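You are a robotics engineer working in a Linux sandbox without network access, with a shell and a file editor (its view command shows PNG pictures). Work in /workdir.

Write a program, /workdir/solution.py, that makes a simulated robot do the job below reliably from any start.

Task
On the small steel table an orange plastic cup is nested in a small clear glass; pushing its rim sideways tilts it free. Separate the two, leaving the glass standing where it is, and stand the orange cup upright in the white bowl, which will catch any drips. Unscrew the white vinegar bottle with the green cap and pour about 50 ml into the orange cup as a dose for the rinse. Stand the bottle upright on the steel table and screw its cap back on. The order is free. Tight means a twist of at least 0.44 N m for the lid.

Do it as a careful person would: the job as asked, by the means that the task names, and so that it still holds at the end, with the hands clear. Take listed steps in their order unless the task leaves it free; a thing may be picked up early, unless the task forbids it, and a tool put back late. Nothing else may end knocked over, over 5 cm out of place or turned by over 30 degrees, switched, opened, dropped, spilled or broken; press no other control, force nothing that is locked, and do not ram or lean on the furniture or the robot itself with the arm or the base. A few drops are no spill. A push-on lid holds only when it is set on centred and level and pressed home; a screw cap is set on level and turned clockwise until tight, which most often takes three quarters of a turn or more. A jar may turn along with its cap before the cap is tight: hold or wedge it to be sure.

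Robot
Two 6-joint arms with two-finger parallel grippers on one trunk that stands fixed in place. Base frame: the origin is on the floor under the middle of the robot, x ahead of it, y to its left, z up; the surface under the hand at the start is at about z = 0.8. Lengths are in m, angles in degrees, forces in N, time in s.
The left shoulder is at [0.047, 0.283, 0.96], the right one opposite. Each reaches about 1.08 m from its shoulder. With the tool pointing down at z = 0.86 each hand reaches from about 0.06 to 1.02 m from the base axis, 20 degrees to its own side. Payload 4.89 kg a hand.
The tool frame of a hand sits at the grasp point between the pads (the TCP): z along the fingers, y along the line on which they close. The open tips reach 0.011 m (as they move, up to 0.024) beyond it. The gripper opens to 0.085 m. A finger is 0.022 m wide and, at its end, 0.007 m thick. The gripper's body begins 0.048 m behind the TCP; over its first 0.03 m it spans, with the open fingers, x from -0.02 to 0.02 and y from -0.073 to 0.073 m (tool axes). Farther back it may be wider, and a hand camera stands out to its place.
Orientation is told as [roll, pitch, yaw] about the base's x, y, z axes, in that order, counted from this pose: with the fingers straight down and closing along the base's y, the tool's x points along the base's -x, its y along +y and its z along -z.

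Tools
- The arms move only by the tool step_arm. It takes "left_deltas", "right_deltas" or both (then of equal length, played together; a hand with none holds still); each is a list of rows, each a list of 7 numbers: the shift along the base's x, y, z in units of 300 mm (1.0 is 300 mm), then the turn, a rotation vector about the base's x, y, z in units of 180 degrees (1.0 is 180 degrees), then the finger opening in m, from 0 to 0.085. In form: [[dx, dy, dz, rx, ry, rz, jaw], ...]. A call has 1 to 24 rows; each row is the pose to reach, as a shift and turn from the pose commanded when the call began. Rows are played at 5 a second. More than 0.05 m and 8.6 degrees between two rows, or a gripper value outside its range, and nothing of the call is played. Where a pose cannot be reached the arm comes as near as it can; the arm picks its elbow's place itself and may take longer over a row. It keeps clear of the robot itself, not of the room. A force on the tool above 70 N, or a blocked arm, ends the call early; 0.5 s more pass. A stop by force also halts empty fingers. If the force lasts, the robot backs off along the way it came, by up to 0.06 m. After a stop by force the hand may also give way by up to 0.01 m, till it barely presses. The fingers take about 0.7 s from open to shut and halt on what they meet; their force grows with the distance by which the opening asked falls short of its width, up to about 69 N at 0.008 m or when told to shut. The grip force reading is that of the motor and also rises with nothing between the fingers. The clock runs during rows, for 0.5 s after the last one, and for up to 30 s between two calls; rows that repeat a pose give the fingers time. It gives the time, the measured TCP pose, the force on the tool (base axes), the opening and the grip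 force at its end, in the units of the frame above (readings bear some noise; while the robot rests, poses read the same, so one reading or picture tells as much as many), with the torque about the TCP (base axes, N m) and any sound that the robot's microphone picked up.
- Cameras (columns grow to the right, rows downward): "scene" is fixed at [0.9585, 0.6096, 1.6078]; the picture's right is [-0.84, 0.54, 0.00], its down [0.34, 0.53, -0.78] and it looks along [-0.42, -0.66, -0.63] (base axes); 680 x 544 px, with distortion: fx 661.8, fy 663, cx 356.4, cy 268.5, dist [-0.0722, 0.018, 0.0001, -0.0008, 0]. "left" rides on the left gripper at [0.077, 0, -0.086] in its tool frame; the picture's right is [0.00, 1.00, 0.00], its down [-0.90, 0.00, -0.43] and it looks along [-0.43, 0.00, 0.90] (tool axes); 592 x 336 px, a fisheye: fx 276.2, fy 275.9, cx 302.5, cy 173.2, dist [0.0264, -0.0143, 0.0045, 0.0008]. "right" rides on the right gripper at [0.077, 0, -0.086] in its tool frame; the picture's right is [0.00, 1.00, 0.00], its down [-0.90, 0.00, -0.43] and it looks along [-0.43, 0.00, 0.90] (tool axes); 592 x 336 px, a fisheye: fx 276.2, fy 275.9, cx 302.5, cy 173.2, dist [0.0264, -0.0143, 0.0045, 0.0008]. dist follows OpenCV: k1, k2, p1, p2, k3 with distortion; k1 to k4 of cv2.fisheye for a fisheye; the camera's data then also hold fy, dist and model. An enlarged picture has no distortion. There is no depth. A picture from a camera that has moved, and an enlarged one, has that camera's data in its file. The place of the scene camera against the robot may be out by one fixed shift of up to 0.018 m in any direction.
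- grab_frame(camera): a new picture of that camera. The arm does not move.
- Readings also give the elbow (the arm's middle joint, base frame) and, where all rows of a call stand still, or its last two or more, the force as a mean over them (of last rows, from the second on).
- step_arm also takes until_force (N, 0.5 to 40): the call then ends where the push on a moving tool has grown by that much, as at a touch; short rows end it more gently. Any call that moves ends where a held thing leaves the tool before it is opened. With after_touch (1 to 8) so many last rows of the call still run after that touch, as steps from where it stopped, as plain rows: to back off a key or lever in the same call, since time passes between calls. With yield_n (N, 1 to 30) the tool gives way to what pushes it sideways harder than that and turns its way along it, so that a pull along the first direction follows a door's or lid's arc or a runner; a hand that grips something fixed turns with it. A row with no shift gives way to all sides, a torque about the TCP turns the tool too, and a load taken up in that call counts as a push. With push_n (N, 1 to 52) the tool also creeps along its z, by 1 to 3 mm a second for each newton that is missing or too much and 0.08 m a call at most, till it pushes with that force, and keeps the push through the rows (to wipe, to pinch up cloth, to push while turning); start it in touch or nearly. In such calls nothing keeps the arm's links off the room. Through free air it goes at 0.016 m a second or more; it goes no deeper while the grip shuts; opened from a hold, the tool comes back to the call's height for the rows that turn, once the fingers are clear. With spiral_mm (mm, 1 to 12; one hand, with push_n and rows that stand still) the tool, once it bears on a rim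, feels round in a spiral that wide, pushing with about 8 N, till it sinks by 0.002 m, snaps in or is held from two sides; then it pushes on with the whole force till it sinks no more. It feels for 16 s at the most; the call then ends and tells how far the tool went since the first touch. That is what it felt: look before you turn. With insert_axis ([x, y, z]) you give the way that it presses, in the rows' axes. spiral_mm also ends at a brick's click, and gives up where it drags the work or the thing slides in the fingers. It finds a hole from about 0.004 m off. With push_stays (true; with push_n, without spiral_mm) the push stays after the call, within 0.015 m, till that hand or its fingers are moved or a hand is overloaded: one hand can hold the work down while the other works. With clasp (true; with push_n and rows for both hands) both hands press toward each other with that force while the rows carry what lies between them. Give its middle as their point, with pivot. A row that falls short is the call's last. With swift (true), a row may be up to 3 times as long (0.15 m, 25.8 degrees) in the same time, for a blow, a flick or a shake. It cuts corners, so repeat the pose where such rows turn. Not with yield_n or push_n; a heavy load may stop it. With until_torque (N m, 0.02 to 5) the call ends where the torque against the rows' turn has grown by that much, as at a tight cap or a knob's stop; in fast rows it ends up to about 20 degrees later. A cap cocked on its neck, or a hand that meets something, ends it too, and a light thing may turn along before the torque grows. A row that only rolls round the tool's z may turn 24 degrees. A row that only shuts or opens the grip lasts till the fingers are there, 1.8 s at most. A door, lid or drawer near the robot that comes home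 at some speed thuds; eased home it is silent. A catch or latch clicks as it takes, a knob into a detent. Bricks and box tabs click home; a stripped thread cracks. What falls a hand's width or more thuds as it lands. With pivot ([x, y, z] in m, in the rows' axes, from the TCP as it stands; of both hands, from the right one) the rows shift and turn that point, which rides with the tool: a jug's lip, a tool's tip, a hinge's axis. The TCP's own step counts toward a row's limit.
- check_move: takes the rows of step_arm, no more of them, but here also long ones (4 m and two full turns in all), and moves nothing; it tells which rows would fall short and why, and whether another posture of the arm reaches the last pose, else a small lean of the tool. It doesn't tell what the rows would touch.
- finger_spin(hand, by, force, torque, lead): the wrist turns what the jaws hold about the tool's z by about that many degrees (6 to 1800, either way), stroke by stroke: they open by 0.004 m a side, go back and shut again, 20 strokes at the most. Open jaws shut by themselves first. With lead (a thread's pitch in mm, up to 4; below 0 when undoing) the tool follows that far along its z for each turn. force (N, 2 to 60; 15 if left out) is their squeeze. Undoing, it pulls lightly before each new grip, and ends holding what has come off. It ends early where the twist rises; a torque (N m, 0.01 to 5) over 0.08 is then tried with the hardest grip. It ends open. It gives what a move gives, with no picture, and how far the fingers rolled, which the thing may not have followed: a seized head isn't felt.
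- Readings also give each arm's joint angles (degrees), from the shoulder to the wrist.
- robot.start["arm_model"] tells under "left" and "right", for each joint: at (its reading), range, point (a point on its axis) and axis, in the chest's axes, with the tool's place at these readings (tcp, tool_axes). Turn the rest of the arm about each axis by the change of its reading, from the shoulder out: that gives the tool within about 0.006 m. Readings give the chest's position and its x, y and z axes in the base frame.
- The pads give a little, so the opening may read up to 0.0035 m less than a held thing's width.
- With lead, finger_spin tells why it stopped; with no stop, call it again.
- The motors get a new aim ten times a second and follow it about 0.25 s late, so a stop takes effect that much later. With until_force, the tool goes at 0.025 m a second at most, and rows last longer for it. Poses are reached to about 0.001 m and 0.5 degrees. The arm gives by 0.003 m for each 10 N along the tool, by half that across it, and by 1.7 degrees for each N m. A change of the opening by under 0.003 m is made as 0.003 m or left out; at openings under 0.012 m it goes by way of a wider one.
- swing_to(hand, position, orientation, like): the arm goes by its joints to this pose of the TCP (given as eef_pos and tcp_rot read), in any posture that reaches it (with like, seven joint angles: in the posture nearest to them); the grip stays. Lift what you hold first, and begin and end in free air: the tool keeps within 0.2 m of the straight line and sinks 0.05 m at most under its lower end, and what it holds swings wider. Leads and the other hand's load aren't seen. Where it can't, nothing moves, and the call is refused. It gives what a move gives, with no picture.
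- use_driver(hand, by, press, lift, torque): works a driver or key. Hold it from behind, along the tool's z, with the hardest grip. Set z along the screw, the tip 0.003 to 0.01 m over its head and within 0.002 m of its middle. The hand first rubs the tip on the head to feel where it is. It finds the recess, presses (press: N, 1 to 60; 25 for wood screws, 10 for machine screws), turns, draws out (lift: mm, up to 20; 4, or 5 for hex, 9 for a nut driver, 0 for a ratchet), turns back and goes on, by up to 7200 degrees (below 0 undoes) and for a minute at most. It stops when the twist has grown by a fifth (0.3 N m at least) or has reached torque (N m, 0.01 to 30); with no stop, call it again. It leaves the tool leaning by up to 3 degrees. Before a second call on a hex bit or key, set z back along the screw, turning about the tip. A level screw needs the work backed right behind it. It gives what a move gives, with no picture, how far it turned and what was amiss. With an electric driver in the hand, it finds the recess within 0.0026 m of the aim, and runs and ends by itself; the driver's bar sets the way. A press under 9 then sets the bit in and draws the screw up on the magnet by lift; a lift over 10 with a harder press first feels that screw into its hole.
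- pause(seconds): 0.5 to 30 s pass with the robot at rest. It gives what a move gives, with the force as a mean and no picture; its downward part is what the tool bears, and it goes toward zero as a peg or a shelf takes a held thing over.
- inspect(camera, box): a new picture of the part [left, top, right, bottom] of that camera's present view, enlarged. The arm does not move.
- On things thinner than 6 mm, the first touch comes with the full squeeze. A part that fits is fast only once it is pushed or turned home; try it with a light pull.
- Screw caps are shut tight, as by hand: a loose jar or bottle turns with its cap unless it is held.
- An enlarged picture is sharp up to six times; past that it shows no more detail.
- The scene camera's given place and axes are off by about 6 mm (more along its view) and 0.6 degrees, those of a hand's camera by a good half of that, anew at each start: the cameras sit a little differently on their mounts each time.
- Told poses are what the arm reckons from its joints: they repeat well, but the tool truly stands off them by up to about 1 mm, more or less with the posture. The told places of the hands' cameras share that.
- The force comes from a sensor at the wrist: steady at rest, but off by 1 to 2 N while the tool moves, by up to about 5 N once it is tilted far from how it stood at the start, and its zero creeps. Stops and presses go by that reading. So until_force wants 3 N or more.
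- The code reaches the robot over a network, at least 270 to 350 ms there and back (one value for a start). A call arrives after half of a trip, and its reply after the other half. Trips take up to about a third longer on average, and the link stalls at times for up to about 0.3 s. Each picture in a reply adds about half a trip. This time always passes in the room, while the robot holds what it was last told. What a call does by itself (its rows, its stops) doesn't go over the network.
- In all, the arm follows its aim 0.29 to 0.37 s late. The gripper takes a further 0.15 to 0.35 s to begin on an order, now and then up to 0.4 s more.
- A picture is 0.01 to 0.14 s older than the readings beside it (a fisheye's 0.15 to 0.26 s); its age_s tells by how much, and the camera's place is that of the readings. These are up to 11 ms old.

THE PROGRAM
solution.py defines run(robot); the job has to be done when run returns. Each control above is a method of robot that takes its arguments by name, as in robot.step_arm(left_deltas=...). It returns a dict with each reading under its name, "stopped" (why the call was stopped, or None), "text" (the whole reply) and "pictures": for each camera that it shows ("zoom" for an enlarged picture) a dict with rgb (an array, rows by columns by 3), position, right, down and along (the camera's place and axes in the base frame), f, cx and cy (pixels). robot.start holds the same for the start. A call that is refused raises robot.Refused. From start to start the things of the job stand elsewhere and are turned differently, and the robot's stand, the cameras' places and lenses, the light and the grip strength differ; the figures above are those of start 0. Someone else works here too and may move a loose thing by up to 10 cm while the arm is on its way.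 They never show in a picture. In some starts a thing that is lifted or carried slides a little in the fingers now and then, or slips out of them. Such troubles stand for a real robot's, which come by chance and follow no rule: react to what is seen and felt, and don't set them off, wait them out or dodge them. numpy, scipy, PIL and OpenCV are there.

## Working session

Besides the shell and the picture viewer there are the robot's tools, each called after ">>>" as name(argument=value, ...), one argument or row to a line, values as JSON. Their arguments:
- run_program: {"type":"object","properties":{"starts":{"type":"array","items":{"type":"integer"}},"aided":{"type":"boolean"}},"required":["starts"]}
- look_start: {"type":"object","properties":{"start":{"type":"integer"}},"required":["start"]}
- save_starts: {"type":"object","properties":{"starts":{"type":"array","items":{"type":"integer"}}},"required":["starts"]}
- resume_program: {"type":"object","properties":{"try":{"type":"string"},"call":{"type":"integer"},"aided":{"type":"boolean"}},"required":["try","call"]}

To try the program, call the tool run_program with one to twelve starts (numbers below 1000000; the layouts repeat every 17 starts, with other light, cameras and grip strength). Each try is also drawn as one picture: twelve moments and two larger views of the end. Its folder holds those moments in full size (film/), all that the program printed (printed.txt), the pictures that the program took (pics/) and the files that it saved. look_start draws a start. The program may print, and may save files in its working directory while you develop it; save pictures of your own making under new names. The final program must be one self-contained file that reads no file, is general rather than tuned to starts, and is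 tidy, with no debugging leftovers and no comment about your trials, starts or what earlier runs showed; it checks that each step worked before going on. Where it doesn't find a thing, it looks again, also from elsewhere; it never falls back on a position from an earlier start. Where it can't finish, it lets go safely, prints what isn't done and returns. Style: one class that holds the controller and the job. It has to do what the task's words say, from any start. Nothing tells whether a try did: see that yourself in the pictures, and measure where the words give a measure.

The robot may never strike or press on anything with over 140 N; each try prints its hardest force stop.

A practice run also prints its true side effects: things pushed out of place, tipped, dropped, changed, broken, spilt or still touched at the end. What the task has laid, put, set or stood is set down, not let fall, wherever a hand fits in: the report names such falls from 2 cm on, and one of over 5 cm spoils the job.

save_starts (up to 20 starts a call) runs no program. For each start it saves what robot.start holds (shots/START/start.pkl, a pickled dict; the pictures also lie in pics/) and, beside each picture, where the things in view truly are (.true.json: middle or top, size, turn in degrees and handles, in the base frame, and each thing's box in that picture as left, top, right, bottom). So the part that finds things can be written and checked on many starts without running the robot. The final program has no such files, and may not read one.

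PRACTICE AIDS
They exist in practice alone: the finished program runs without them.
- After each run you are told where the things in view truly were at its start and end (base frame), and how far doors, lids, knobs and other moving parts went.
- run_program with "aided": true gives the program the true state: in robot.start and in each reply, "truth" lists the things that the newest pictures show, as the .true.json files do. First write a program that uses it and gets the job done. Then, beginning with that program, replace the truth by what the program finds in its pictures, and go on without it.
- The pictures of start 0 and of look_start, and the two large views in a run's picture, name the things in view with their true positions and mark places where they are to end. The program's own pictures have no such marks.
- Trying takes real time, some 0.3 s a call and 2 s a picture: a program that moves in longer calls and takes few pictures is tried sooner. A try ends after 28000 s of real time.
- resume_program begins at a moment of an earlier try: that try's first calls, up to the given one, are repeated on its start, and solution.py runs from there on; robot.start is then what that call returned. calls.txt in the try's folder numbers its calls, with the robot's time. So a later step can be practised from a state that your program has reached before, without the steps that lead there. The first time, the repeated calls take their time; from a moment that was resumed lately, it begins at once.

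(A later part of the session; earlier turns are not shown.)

```bash
cd /workdir && cat dev/p2_arm.py && cat dev/p3_ctl.py
```

```text
# ---------------------------------------------------------------- arms and the room
# The left arm is the mirror image of the right one. Joint sets have six angles, from the shoulder to the wrist.

SHOULDER = np.array([0.06, -0.42, 0.96])
UPPER_ARM, FOREARM, WRIST_SIDE, WRIST_LINK, TOOL_LENGTH = 0.425, 0.392, 0.134, 0.100, 0.242
JOINT_LOW = np.array([-120.0, -85.0, 12.0, -60.0, -160.0, -170.0])
JOINT_HIGH = np.array([120.0, 100.0, 156.0, 267.0, 160.0, 170.0])
WRIST_BEND = 14.0   # the wrist stays this far from its stretched, singular posture


def dot(a, b):
    return (a * b).sum(-1)


def arm_joints(hand, p, rot, wrist):
    """Joint sets for arrays of poses, with the wrist bent to the side `wrist` (1 or -1); NaN where there is none."""
    if hand == 'left':
        p, rot = p @ MIRROR, MIRROR @ rot @ MIRROR
    tool_x, tool_z = rot[..., 0], rot[..., 2]
    v = p - TOOL_LENGTH * tool_z - SHOULDER
    with np.errstate(invalid='ignore', divide='ignore'):
        pan = np.arctan2(v[..., 1], v[..., 0]) - np.arcsin(WRIST_SIDE / np.hypot(v[..., 0], v[..., 1]))
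        out = np.stack([np.cos(pan), np.sin(pan), 0 * pan], -1)
        inward = np.cross(UP, out)
        bend = wrist * np.arccos(np.clip(dot(tool_z, inward), -1, 1))
        link = np.cross(tool_z, inward) / np.sin(bend)[..., None]
        v = v - WRIST_LINK * link
        far, high = dot(v, out), v[..., 2]
        elbow = np.arccos((far ** 2 + high ** 2 - UPPER_ARM ** 2 - FOREARM ** 2) / (2 * UPPER_ARM * FOREARM))
        lift = np.arctan2(far, high) - np.arctan2(FOREARM * np.sin(elbow), UPPER_ARM + FOREARM * np.cos(elbow))
        nod = np.radians((np.degrees(lift + elbow - np.arctan2(dot(link, out), link[..., 2])) + 166) % 360 - 76)
        roll = np.arctan2(dot(np.cross(-link, tool_x), tool_z), dot(-link, tool_x))
    return np.degrees(np.stack([pan, lift, elbow, nod, bend, roll], -1))


def out_of_range(q):
    return q - np.clip(q, JOINT_LOW + 0.1, JOINT_HIGH - 0.1)


def in_range(q):
    return ((q > JOINT_LOW) & (q < JOINT_HIGH)).all(-1) & (np.abs(q[..., 4]) > WRIST_BEND)


def arm_chain(hand, q):
    """Tool poses for an array of joint sets, and the points and directions along the arm."""
    pan, lift, elbow, nod, bend, roll = np.moveaxis(np.radians(q)[..., None], -2, 0)
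    out = np.concatenate([np.cos(pan), np.sin(pan), 0 * pan], -1)
    inward = np.cross(UP, out)

    def leaning(angle):
        return np.sin(angle) * out + np.cos(angle) * UP

    at_elbow = SHOULDER + UPPER_ARM * leaning(lift)
    at_wrist = at_elbow + FOREARM * leaning(lift + elbow)
    link = leaning(lift + elbow - nod + np.pi / 2)
    tool_z = np.cos(bend) * inward + np.sin(bend) * np.cross(inward, link)
    tool_x = -np.cos(roll) * link - np.sin(roll) * np.cross(tool_z, link)
    p = at_wrist + WRIST_SIDE * inward + WRIST_LINK * link + TOOL_LENGTH * tool_z
    rot = np.stack([tool_x, np.cross(tool_z, tool_x), tool_z], -1)
    chain = [SHOULDER + 0 * out, at_elbow, at_wrist, inward, link]
    if hand == 'left':
        return p @ MIRROR, MIRROR @ rot @ MIRROR, [c @ MIRROR for c in chain]
    return p, rot, chain


def hand_balls(jaw):
    """Balls (x, y, z, radius) in the tool frame that cover the hand, with its camera and the box opposite."""
    pad = jaw / 2 + 0.007
    tips = 0.011 + 0.17 * min(OPEN - jaw, 0.06)
    balls = [(0, 0, -0.070, 0.024), (0, 0, -0.108, 0.041), (0, 0, -0.150, 0.041), (0, 0, -0.195, 0.041),
             (0, 0, -0.260, 0.049), (0.083, 0, -0.099, 0.022), (0.055, 0, -0.108, 0.014)]
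    for side in (1, -1):
        balls += [(0, side * pad, tips - 0.009, 0.012), (0, side * pad, tips - 0.026, 0.013),
                  (0, side * (pad + 0.010), tips - 0.043, 0.016), (0, side * (0.5 * pad + 0.036), -0.052, 0.017),
                  (0, side * (0.4 * pad + 0.035), -0.076, 0.018), (0, side * 0.024, -0.068, 0.021),
                  (-0.050, side * 0.009, -0.078, 0.021), (-0.050, side * 0.009, -0.100, 0.021)]
    return np.array(balls)


ARM_BALLS = 23   # so many balls of robot_balls lie on the arm; the hand's and its load's follow


def robot_balls(hand, q, jaw, load=()):
    """Middles and radii of balls that cover one arm, its hand and the load (balls in the tool frame)."""
    p, rot, (shoulder, elbow, wrist, inward, link) = arm_chain(hand, q)
    balls = [(shoulder + s * (elbow - shoulder) + 0.138 * inward, 0.066 if s in (0, 1) else 0.052)
             for s in np.linspace(0, 1, 7)]
    balls += [(shoulder, 0.07), (elbow + 0.06 * inward, 0.062)]
    balls += [(elbow + s * (wrist - elbow) + 0.007 * inward, 0.062 if s == 0 else 0.046) for s in np.linspace(0, 1, 9)]
    balls += [(wrist - 0.022 * inward, 0.050), (wrist + 0.07 * inward, 0.042)]
    balls += [(wrist + WRIST_SIDE * inward + s * link, 0.047) for s in (-0.026, 0.025, 0.075)]
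    own = np.concatenate([hand_balls(jaw), np.reshape(load, (-1, 4))])
    on_tool = p[..., None, :] + own[:, :3] @ np.swapaxes(rot, -1, -2)
    return (np.concatenate([np.stack([middle for middle, _ in balls], -2), on_tool], -2),
            np.concatenate([[radius for _, radius in balls], own[:, 3]]))


def padded(middles, radii):
    """An arm's balls with the extra room that the robot keeps between its upper arm and its other arm."""
    return middles, radii + 0.045 * (np.arange(len(radii)) < 10)


def box(low, high):
    low, high = np.array(low, float), np.array(high, float)
    return 'box', (low + high) / 2, (high - low) / 2


def post(place, radius, top):
    return 'post', at_height(place, top), radius


def furniture(table):
    """The robot's stand, the steel table about its middle, and the workbench and the cupboard beside it."""
    at = at_height(table, 0.0)
    beside = [((-0.40, -2.0, 0), (0.43, -0.225, 0.865)),     # workbench
              ((-0.01, -0.47, 0), (0.25, -0.35, 0.885)),     # press: foot, frame, lever
              ((0.02, -0.445, 0), (0.23, -0.375, 1.10)),
              ((-0.09, -0.43, 1.06), (0.05, -0.39, 1.175)),
              ((0.35, -2.0, 0), (0.43, -0.25, 1.12)),        # the bench's back board
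              ((-1.0, 0.82, 0), (1.5, 2.0, 0.95))]           # cupboard
    return ([box(at + low, at + high) for low, high in beside]
            + [post(at + (0.29, -0.30, 0), 0.055, 1.125), post(at + (0.39, -0.21, 0), 0.03, 0.96),
               box((-0.195, -0.595, 0), (0.195, 0.595, 0.82)), post((-0.11, 0.0), 0.06, 2.0)])


def table_top(table):
    return box(at_height(table[:2] - TABLE_HALF - 0.01, 0.0), at_height(table[:2] + TABLE_HALF + 0.01, TABLE_Z))


def distance_to(obstacle, points):
    kind, middle, size = obstacle
    v = points - middle
    if kind == 'box':
        beyond = np.abs(v) - size
    else:
        beyond = np.stack([np.hypot(v[..., 0], v[..., 1]) - size, v[..., 2]], -1)
    return np.linalg.norm(np.maximum(beyond, 0), axis=-1) + np.minimum(beyond.max(-1), 0)


def ball_gaps(a, a_radii, b, b_radii):
    """Least gap between two sets of balls, for each of an array of postures."""
    squares = dot(a, a)[..., :, None] + dot(b, b)[..., None, :] - 2 * a @ np.swapaxes(b, -1, -2)
    return (np.sqrt(np.maximum(squares, 0)) - a_radii[:, None] - b_radii).min((-1, -2))


def clearance(hand, q, jaw, obstacles, load=(), other=None):
    """Least gap from the arm to the obstacles, to itself and to the balls of the other arm; -1 out of range."""
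    valid = in_range(q)
    gaps = np.full(valid.shape, -1.0)
    if not valid.any():
        return gaps
    middles, radii = robot_balls(hand, q[valid], jaw, load)
    gap = ball_gaps(middles[:, ARM_BALLS:], radii[ARM_BALLS:], middles[:, :16], radii[:16]) - 0.005
    gap = np.minimum(gap, ball_gaps(middles[:, 20:ARM_BALLS], radii[20:ARM_BALLS], middles[:, :8], radii[:8]))
    for obstacle in obstacles:
        gap = np.minimum(gap, (distance_to(obstacle, middles[:, 1:]) - radii[1:]).min(-1))
    if other is not None:
        gap = np.minimum(gap, ball_gaps(*padded(middles, radii), *other))
    gaps[valid] = gap
    return gaps


def pointing(azimuth, dip, roll=0.0):
    """Tool axes with the fingers pointing to an azimuth, dipped below level, the camera on top unless rolled."""
    z = np.cos(np.radians(dip)) * heading(azimuth) - np.sin(np.radians(dip)) * UP
    y = -heading(azimuth + 90)
    return np.stack([np.cross(y, z), y, z], -1) @ turn(UP, roll)


def between(start, goal, long_way=False):
    """Poses along the straight line and the shortest turn (or the other way round) from start to goal."""
    spin = Rotation.from_matrix(goal[1] @ start[1].T).as_rotvec()
    if long_way:
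        spin -= 2 * np.pi * unit(spin)
    count = int(max(np.linalg.norm(goal[0] - start[0]) / 0.015, np.degrees(np.linalg.norm(spin)) / 5)) + 2
    s = np.linspace(0, 1, count)[:, None]
    return start[0] + s * (goal[0] - start[0]), Rotation.from_rotvec(s * spin).as_matrix() @ start[1]


def joined(*paths):
    return tuple(np.concatenate(part) for part in zip(*paths))


def overhead(dips, azimuths=range(0, 360, 15)):
    """Tool axes for work from above, with the closing line level, and how far each leans from the vertical."""
    chosen = [(azimuth, dip, roll) for dip in dips for azimuth in azimuths
              for roll in ((0,) if dip == 90 else (0, 180))]
    return np.array([pointing(*c) for c in chosen]), np.array([90.0 - c[1] for c in chosen])


def righted(rot, axis):
    """The tool axes rot, turned the least so that a held thing's axis (tool frame) stands vertical."""
    lean = np.cross(rot @ axis, UP)
    size = np.maximum(np.linalg.norm(lean, axis=-1, keepdims=True), 1e-9)
    return Rotation.from_rotvec(lean / size * np.arctan2(size, (rot @ axis)[..., 2:])).as_matrix() @ rot


def stack_balls(origin, axis, stack):
    return np.array([(*(origin + height * axis), radius) for height, radius in stack])


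# ---------------------------------------------------------------- pouring

BOTTLE_BALLS = ((0.026, 0.036), (0.062, 0.034), (0.095, 0.034), (0.126, 0.034), (0.162, 0.023), (0.194, 0.018))
CUP_BALLS = ((-0.020, 0.034), (-0.048, 0.028))
CAP_BALLS = ((0.0, 0.021),)
CUP_FLOOR = (0.067, 0.0213)    # depth under the rim and radius, inside
CUP_MOUTH = 0.0293
LEVELS = np.arange(-0.008, 0.05, 0.00025)
DRY_TILT = 44.0                # nothing runs out of the bottle up to this tilt
TILTS = np.array([0, 15, 30, DRY_TILT, 55, 65, 75, 82, 90, 98, 106])


def lip_place(cup, ahead, tilt):
    """Where the lip is at a tilt: as low as lets the bottle clear the cup, the bowl and the table."""
    back = np.interp(tilt, [0, DRY_TILT], [0.108, 0.002])
    along = np.linspace(0, MOUTH_HEIGHT, 53)
    bulge = np.interp(along, [0, 0.02, 0.028, 0.075], [MOUTH_RADIUS, 0.017, 0.017, 0.033]) - MOUTH_RADIUS
    sin, cos = np.sin(np.radians(tilt)), np.cos(np.radians(tilt))
    under = np.interp(back + along * sin - bulge * cos, [0.036, 0.048, 0.074, 0.087],
                      [STOOD_RIM_Z, BOWL_RIM[0], BOWL_RIM[0], TABLE_Z + 0.010])
    return at_height(cup - back * ahead, max((under + along * cos + bulge * sin).max() + 0.015, STOOD_RIM_Z + 0.021))


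def pour_poses(cup, towards, upright, mouth, tilts):
    """Tool poses that tip the bottle to an azimuth by each of the tilts; from DRY_TILT on, its lip is over the cup.

    upright holds the tool axes with the bottle vertical, and mouth is the middle of its mouth in the tool frame.
    """
    ahead = heading(towards)
    tips = Rotation.from_rotvec(np.radians(tilts)[:, None] * np.cross(UP, ahead)).as_matrix()
    lips = np.array([lip_place(cup, ahead, tilt) for tilt in tilts])
    rot = tips @ upright[..., None, :, :]
    return lips - MOUTH_RADIUS * tips @ ahead - rot @ mouth, rot


def wall_radius(level):
    return CUP_FLOOR[1] + (CUP_MOUTH - CUP_FLOOR[1]) * level / CUP_FLOOR[0]


def millilitres(level):
    low, high = CUP_FLOOR[1], wall_radius(level)
    return np.pi * level * (low * low + low * high + high * high) / 3 * 1e6


def wall_greyness(view, rim):
    """How grey the far inner wall of the cup looks, by level (rows) and angle."""
    away = rim - view['position']
    angles = np.arctan2(away[1], away[0]) + np.radians(np.linspace(-50, 50, 61))
    radii = wall_radius(LEVELS)[:, None]
    wall = rim + np.stack([radii * np.cos(angles), radii * np.sin(angles),
                           (LEVELS - CUP_FLOOR[0])[:, None] + 0 * angles], -1)
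    rgb, _ = resample(view, cv2.GaussianBlur(view['rgb'], (0, 0), 1.5).astype(np.float32), wall)
    return rgb[..., 2] / (rgb[..., 0] + 10)


def liquid_in_cup(view, dry, rim):
    """Millilitres in the cup, 1 for its first drops: the vinegar makes the orange wall greyer than when dry."""
    change = wall_greyness(view, rim) - dry
    wet = change > max(0.1, 0.45 * np.median(change[LEVELS < 0]))
    gap = np.cumsum(~wet & (LEVELS > -0.002)[:, None], axis=0) > 3
    level = np.percentile(LEVELS[np.where(gap.any(0), gap.argmax(0), len(LEVELS)) - 4], 35)
    return max(float(millilitres(level)), float(wet[LEVELS < 0.015].mean() > 0.01))


def stands_still(view, before, rim):
    """Whether the cup's orange still lies where it does in an earlier picture from the same place."""
    grid = level_grid(rim, (0.05, 0.05), 0.001, rim[2])
    now, then = (resample(picture, colour_mask(picture, 'orange'), grid)[0] for picture in (view, before))
    from_middle = np.linalg.norm(grid - rim, axis=-1)
    beyond = (from_middle > CUP_RADIUS + 0.003) & ((grid - rim) @ at_height(unit(rim - view['position']), 0) > -0.005)
    return now[from_middle < CUP_RADIUS].mean() > 0.25 and (now > then)[beyond].mean() < 0.04

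# ---------------------------------------------------------------- the controller and the job

class VinegarDose:
    """Moves the arms along checked paths, keeps track of the things on the table and does the job."""

    DOSE = 50.0     # ml
    TIGHT = 0.7     # N m
    RUN_ON = 1.2    # seconds for which the stream goes on after a picture that calls for a stop
    PARK = {'left': np.array([0.42, 0.42, 1.20]), 'right': np.array([0.34, -0.30, 1.26])}

    def __init__(self, robot):
        self.robot = robot
        self.now = robot.start
        self.aim = {hand: self.pose(hand) for hand in HANDS}
        self.jaw = dict.fromkeys(HANDS, OPEN)
        self.load = dict.fromkeys(HANDS, ())
        self.error = {camera: np.zeros(6) for camera in ('scene', *HANDS)}
        self.first = {camera: self.as_view(camera, picture) for camera, picture in robot.start['pictures'].items()}
        self.mount = {}
        for hand in HANDS:
            p, rot = self.pose(hand)
            position, axes = self.first[hand]['told']
            self.mount[hand] = (position - p) @ rot, rot.T @ axes
        self.table = None
        self.oriented = False
        self.place = {}
        self.glanced = {}                    # where the scene camera last showed each thing
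        self.random = np.random.default_rng(0)
        self.holding = dict.fromkeys(HANDS)  # the name of the thing in each hand
        self.held = {}                       # for each of these: its reference point and axis, in the tool frame
< truncated lines 305-475 >
...      return None

    def travel(self, hand, goal, wrist=None, level=False, ignore=(), **how):
        """Go to a pose by a clear path."""
        if wrist is not None and wrist != self.wrist(hand):
            self.flip_wrist(hand, wrist)
        path = self.route(hand, self.aim[hand], goal, self.wrist(hand), level, ignore=ignore)
        if path is None:
            raise RuntimeError(f'there is no clear way for the {hand} arm')
        self.follow(hand, path, **how)

    def resting_pose(self, hand, wrist):
        if wrist > 0:
            return self.PARK[hand], TOOL_DOWN
        side = 1 if hand == 'left' else -1
        return self.PARK[hand] + (0.14, -0.08 * side, 0.0), pointing(-45 * side, 20)

    def parked_balls(self, hand):
        return self.balls(hand, arm_joints(hand, *self.resting_pose(hand, 1), 1))

    def park(self, hand, wrist=1):
        goal = self.resting_pose(hand, wrist)
        if wrist != self.wrist(hand):
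            self.flip_wrist(hand, wrist)
        elif np.linalg.norm(self.aim[hand][0] - goal[0]) > 0.03:
            self.travel(hand, goal)

    def flip_wrist(self, hand, wrist):
        """Bend the wrist to its other side, high up beside the table."""
        self.park(OTHER[hand])
        self.travel(hand, self.resting_pose(hand, -wrist))
        p, rot = self.resting_pose(hand, wrist)
        self.call('swing_to', hand=hand, position=p.tolist(),
                  orientation=Rotation.from_matrix(rot @ TOOL_DOWN).as_euler('xyz', degrees=True).tolist(),
                  like=np.insert(arm_joints(hand, p, rot, wrist), 2, 0.0).tolist())
        self.call('pause', seconds=0.5)
        self.aim[hand] = self.pose(hand)
        if self.wrist(hand) != wrist:
            raise RuntimeError(f'the {hand} wrist did not take the posture asked for')

    def effort(self, hand, q):
        """A rough cost, in degrees, of going to joint sets from where the arm is."""
        return np.nan_to_num(np.abs(q - self.joints(hand)) @ (1, 1, 1, 0.5, 0.5, 0.3), nan=1e6)

    # ------------------------------------------------------------ cameras

    def as_view(self, camera, picture):
        axes = np.stack([picture['right'], picture['down'], picture['along']], 1)
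        told = np.array(picture['position'], float), axes
        return corrected(dict(picture, camera=camera, told=told), self.error[camera])

    def camera_at(self, camera, pose=None):
        """The model of a camera, a hand's with the hand at a pose."""
        if camera == 'scene':
            return corrected(self.first[camera], self.error[camera])
        (p, rot), (offset, axes) = pose or self.pose(camera), self.mount[camera]
        return corrected(dict(self.first[camera], told=(p + rot @ offset, rot @ axes)), self.error[camera])

    def picture(self, camera, middle=None, radius=None):
        """A new picture; with middle and radius, the enlarged part that shows that ball, if it is in view."""
        if middle is not None:
            model = self.camera_at(camera)
            rows, columns = model['rgb'].shape[:2]
            u, v = project(model, middle)
            half = radius * model['f'] / np.linalg.norm(middle - model['position'])
            frame = np.clip([u - half, v - half, u + half, v + half], 0, [columns, rows] * 2).astype(int)
            if (frame[2:] - frame[:2] > max(half, 16)).all():
                return self.as_view(camera, self.call('inspect', camera=camera, box=frame.tolist())['pictures']['zoom'])
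        if camera in HANDS:
            return self.as_view(camera, self.call('inspect', camera=camera, box=ABOVE_FINGERS)['pictures']['zoom'])
        return self.as_view(camera, self.call('grab_frame', camera=camera)['pictures'][camera])

    def look_at(self, hand, target, spot=(0.0, 0.0, 0.10), dips=(90, 75, 60, 45), avoid=None):
        """Bring the hand to where the target lies at the spot of its tool frame, in view of its camera."""
        rot, lean = overhead(dips)
        p = target - rot @ np.array(spot)
        q = arm_joints(hand, p, rot, 1)
        cost = self.effort(hand, q) + 4 * lean + np.where(self.gaps(hand, q) > 0.025, 0, 1e6)
        if avoid is not None:
            cost += 300 * np.maximum(rot[..., 0] @ avoid, 0)
        if cost.min() >= 1e6:
            raise RuntimeError(f'the {hand} hand has no place to look from')
        self.travel(hand, (p[cost.argmin()], rot[cost.argmin()]), wrist=1, rest=2)

    def fit_camera(self, camera, sightings, known=None):
        """Find how a camera sits, from sightings (picture, point as placed by that picture alone).

        All sightings are of the cap on the standing bottle, unless known lists their true points.
        Returns the worst miss across the lines of sight.
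        """
        spread = np.repeat([0.012, 0.01] if camera == 'scene' else [0.003, 0.006], 3)
        local = [(point - view['position']) @ view['axes'] for view, point in sightings]

        def misses(x):
            points = known or [at_height(sightings[0][1][:2] + x[6:], CAP_Z)] * len(sightings)
            for (view, _), seen, point in zip(sightings, local, points):
                model = corrected(view, x[:6])
                miss = (point - model['position']) @ model['axes'] - seen
                depth = miss @ unit(seen)
                yield miss - depth * unit(seen), depth, np.linalg.norm(seen)

        def misfit(x):
            weighed = [np.append(across / 0.002, depth / 0.04) / distance for across, depth, distance in misses(x)]
            return np.concatenate([x[:6] / spread, x[6:], *weighed])

        x = least_squares(misfit, np.zeros(8), x_scale=0.003).x
        self.error[camera] = x[:6]
        return max(np.linalg.norm(across) for across, _, _ in misses(x))

    def calibrate(self, hand):
        """Learn how a hand's camera sits on its mount, by looking at the bottle's cap from all round."""
        if self.error[hand].any() or self.cap != 'on':
            return
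        self.park(OTHER[hand])
        for _ in range(3):
            self.locate(hand, 'bottle')
            rot, lean = overhead((90, 75, 60))
            stations = [((0, 0, 0.05), -80), ((0.05, 0.04, 0.13), -40), ((0, 0, 0.05), 0), ((0, 0, 0.05), 80)]
            rots = np.stack([rot @ turn(UP, roll) for _, roll in stations], 1)
            spots = np.array([spot for spot, _ in stations])
            p = self.place['bottle'] - (rots @ spots[..., None])[..., 0]
            q = arm_joints(hand, p, rots, 1)
            usable = (self.gaps(hand, q).min(1) > 0.012) & (np.ptp(q[..., 5], axis=1) < 200)
            best = np.argmin(self.effort(hand, q[:, 0]) + 8 * lean + np.where(usable, 0, 1e7))
            if not usable[best]:
                return
            sightings = []
            for pose in zip(p[best], rots[best]):
                self.travel(hand, pose, spin=40, rest=2)
                seen = self.sight(self.picture(hand, self.place['bottle'], 0.036), 'bottle', 0.02)
                if seen is None:
                    break
                sightings.append((seen['view'], seen['free']))
            if len(sightings) == len(stations) and self.fit_camera(hand, sightings) < 0.001:
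                self.place['bottle'] = self.sight(corrected(seen['view'], self.error[hand]), 'bottle', 0.03)['place']
                return
            self.error[hand] = np.zeros(6)
        raise RuntimeError(f"the {hand} camera's pictures of the cap do not agree")

    # ------------------------------------------------------------ finding things

    def on_table(self, p):
        return (np.abs(p[..., :2] - self.table[:2]) < TABLE_HALF + 0.005).all(-1)

    def under_cup(self):
        """What the cup stands in or on. Once it stands in the bowl, the two share one place."""
        if 'glass' not in self.place:
            return 'glass'
        if 'bowl' not in self.place:
            return 'bowl'
        cup = self.place.get('cup', UP)
        return next((name for name in ('glass', 'bowl') if apart(self.place[name], cup) < 0.03), 'table')

    def sight(self, view, name, within=None):
        """Where a picture shows a thing, anywhere on the table or within so much of its known place; or None."""
        def accept(p):
            if within is None:
                return self.on_table(p)
            return np.linalg.norm((p - self.place[name])[..., :2], axis=-1) < within

        if name == 'bottle' and self.cap in ('on', 'askew'):
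            return find_coloured(view, 'green', CAP_ON_BOTTLE, CAP_Z, accept)
        if name == 'bottle':
            return find_coloured(view, 'green', COLLAR, TABLE_Z + COLLAR_HEIGHT, accept)
        if name == 'cap':
            return find_coloured(view, 'green', CAP, LAID_CAP_Z, accept)
        z, radius, least = dict(bowl=(*BOWL_RIM, 0.45 if within is None else 0.28), mug=(*MUG_RIM, 0.6),
                                cup=(CUP_RIM_Z[self.under_cup()], CUP_RADIUS, 1.25))[name]
        if within is None:
            grid = level_grid(self.table, TABLE_HALF + 0.05, 0.002, z)
        else:
            grid = level_grid(self.place[name], [within + radius + 0.014] * 2, max(radius / 70, within / 80), z)
        scores = rim_scores(view, grid, radius, name == 'cup')
        if name == 'cup':
            scores += mouth_scores(view, grid, radius)
        if within is None:
            scores *= self.on_table(grid)
        if name == 'mug':
            for other, room in (('cup', 0.06), ('glass', 0.06), ('bowl', 0.09), ('bottle', 0.09)):
                if other in self.place:
                    scores *= np.linalg.norm((grid - self.place[other])[..., :2], axis=-1) > room
        place, score = peak(scores, grid)
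        rival = (scores * (np.linalg.norm(grid - place, axis=-1) > 0.025)).max()
        if score < max(least, rival + 0.15) or not accept(place):
            return None
        return dict(place=place, free=place, score=score - (name == 'cup'), view=view)

    def note(self, views, names):
        """Take each thing's place from the picture that shows it best; tells which were seen."""
        seen = []
        for name in names:
            found = [f for f in (self.sight(view, name) for view in views) if f is not None]
            if found:
                self.place[name] = max(found, key=lambda f: f['score'] - 0.5 * (f['view']['camera'] == 'scene')
                                       - 0.5 * np.linalg.norm(f['place'] - f['view']['position']))['place']
                seen.append(name)
        return seen

    def survey(self, hand, names):
        """Look down on the table part by part with a hand's camera, until all these things are found."""
        missing = list(names)
        for x in (0.0, 0.2, -0.2, 0.1, -0.1):
            self.look_at(hand, self.table + (x, 0, 0), spot=(0.0, 0.0, 0.33))
            seen = self.note([self.picture(hand)], missing)
            missing = [name for name in missing if name not in seen]
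            if not missing:
                return

    def peek(self, hand, name):
        """Look closely at a thing's known place from where the hand is; gives the sighting, if the thing is there."""
        size = dict(bottle=0.02, cap=0.02, cup=0.04, bowl=0.068)[name]
        seen = self.sight(self.picture(hand, self.place[name], size + 0.02), name, 0.02)
        if seen is not None:
            self.place[name] = seen['place']
        return seen

    def spot(self, hand, name, within):
        """Look for a thing from where the hand is; tells whether it is within so much of its known place."""
        expected = self.place[name]
        if self.peek(hand, name) is None and not self.note([self.picture(hand)], [name]):
            self.glance(name)
            return False
        return apart(self.place[name], expected) < within

    def locate(self, hand, name):
        """Find a thing from close by, following it if it has been moved."""
        for attempt in range(6):
            expected = self.place[name]
            side = heading(120 * attempt) if attempt else None
            self.look_at(hand, expected, spot=(0.02, 0.0, 0.17 if name == 'bowl' else 0.11), avoid=side)
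            if self.spot(hand, name, 0.02):
                return
            if attempt and apart(self.place[name], expected) < 0.001:
                self.survey(hand, [name])
        raise RuntimeError(f'the {name} is not to be found')

    def glance(self, *names):
        """Follow with the scene camera any of these things that has been moved a little way.

        That camera is the less exact, so a sighting that only repeats its last one does not overrule a hand's.
        It cannot make out the collar of the open bottle.
        """
        view = self.picture('scene')
        for name in names:
            if name in self.held or name not in self.place or name == 'bottle' and self.cap != 'on':
                continue
            seen = self.sight(view, name)
            if seen is not None and seen['score'] > 0.6:
                place = seen['place']
                if 0.025 < apart(place, self.place[name]) < 0.13 and apart(place, self.glanced.get(name, UP)) > 0.025:
                    self.place[name] = place
                self.glanced[name] = place

    def calibrate_scene(self):
        """Learn how the scene camera sits from the things that a hand's camera has placed; gives its picture."""
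        scene, pairs = self.picture('scene'), []
        for name in ('cup', 'bottle', 'bowl'):
            view, error = corrected(scene, self.error['scene']), self.error['scene']
            seen = self.sight(view, name, 0.04 if pairs else 0.12)
            if seen is not None:
                pairs.append(((view, seen['free']), self.place[name]))
                if self.fit_camera('scene', *zip(*pairs)) > 0.008:
                    pairs.pop()
                    self.error['scene'] = error
        return corrected(scene, self.error['scene'])

    def get_bearings(self):
        """Find the table and the things on it, and calibrate the right hand's camera and the scene camera."""
        needed = ('bottle', 'cup', 'bowl')
        views = list(self.first.values())
        self.table = find_table(views)
        self.note(views, needed + ('mug',))
        self.park('left')
        if missing := [name for name in needed if name not in self.place]:
            self.note([self.picture('scene')], missing)
        if missing := [name for name in needed if name not in self.place]:
            self.survey('right', missing)
        if missing := [name for name in needed if name not in self.place]:
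            raise RuntimeError(f'the {missing[0]} is not to be found')
        self.calibrate('right')
        self.locate('right', 'cup')
        self.locate('right', 'bowl')
        self.park('right')
        scene = self.calibrate_scene()
        self.table = find_table([scene] + [self.first[hand] for hand in HANDS])
        self.note([scene], ['mug'])
        if 'mug' not in self.place:
            self.survey('left', ['mug'])
        self.oriented = True
```

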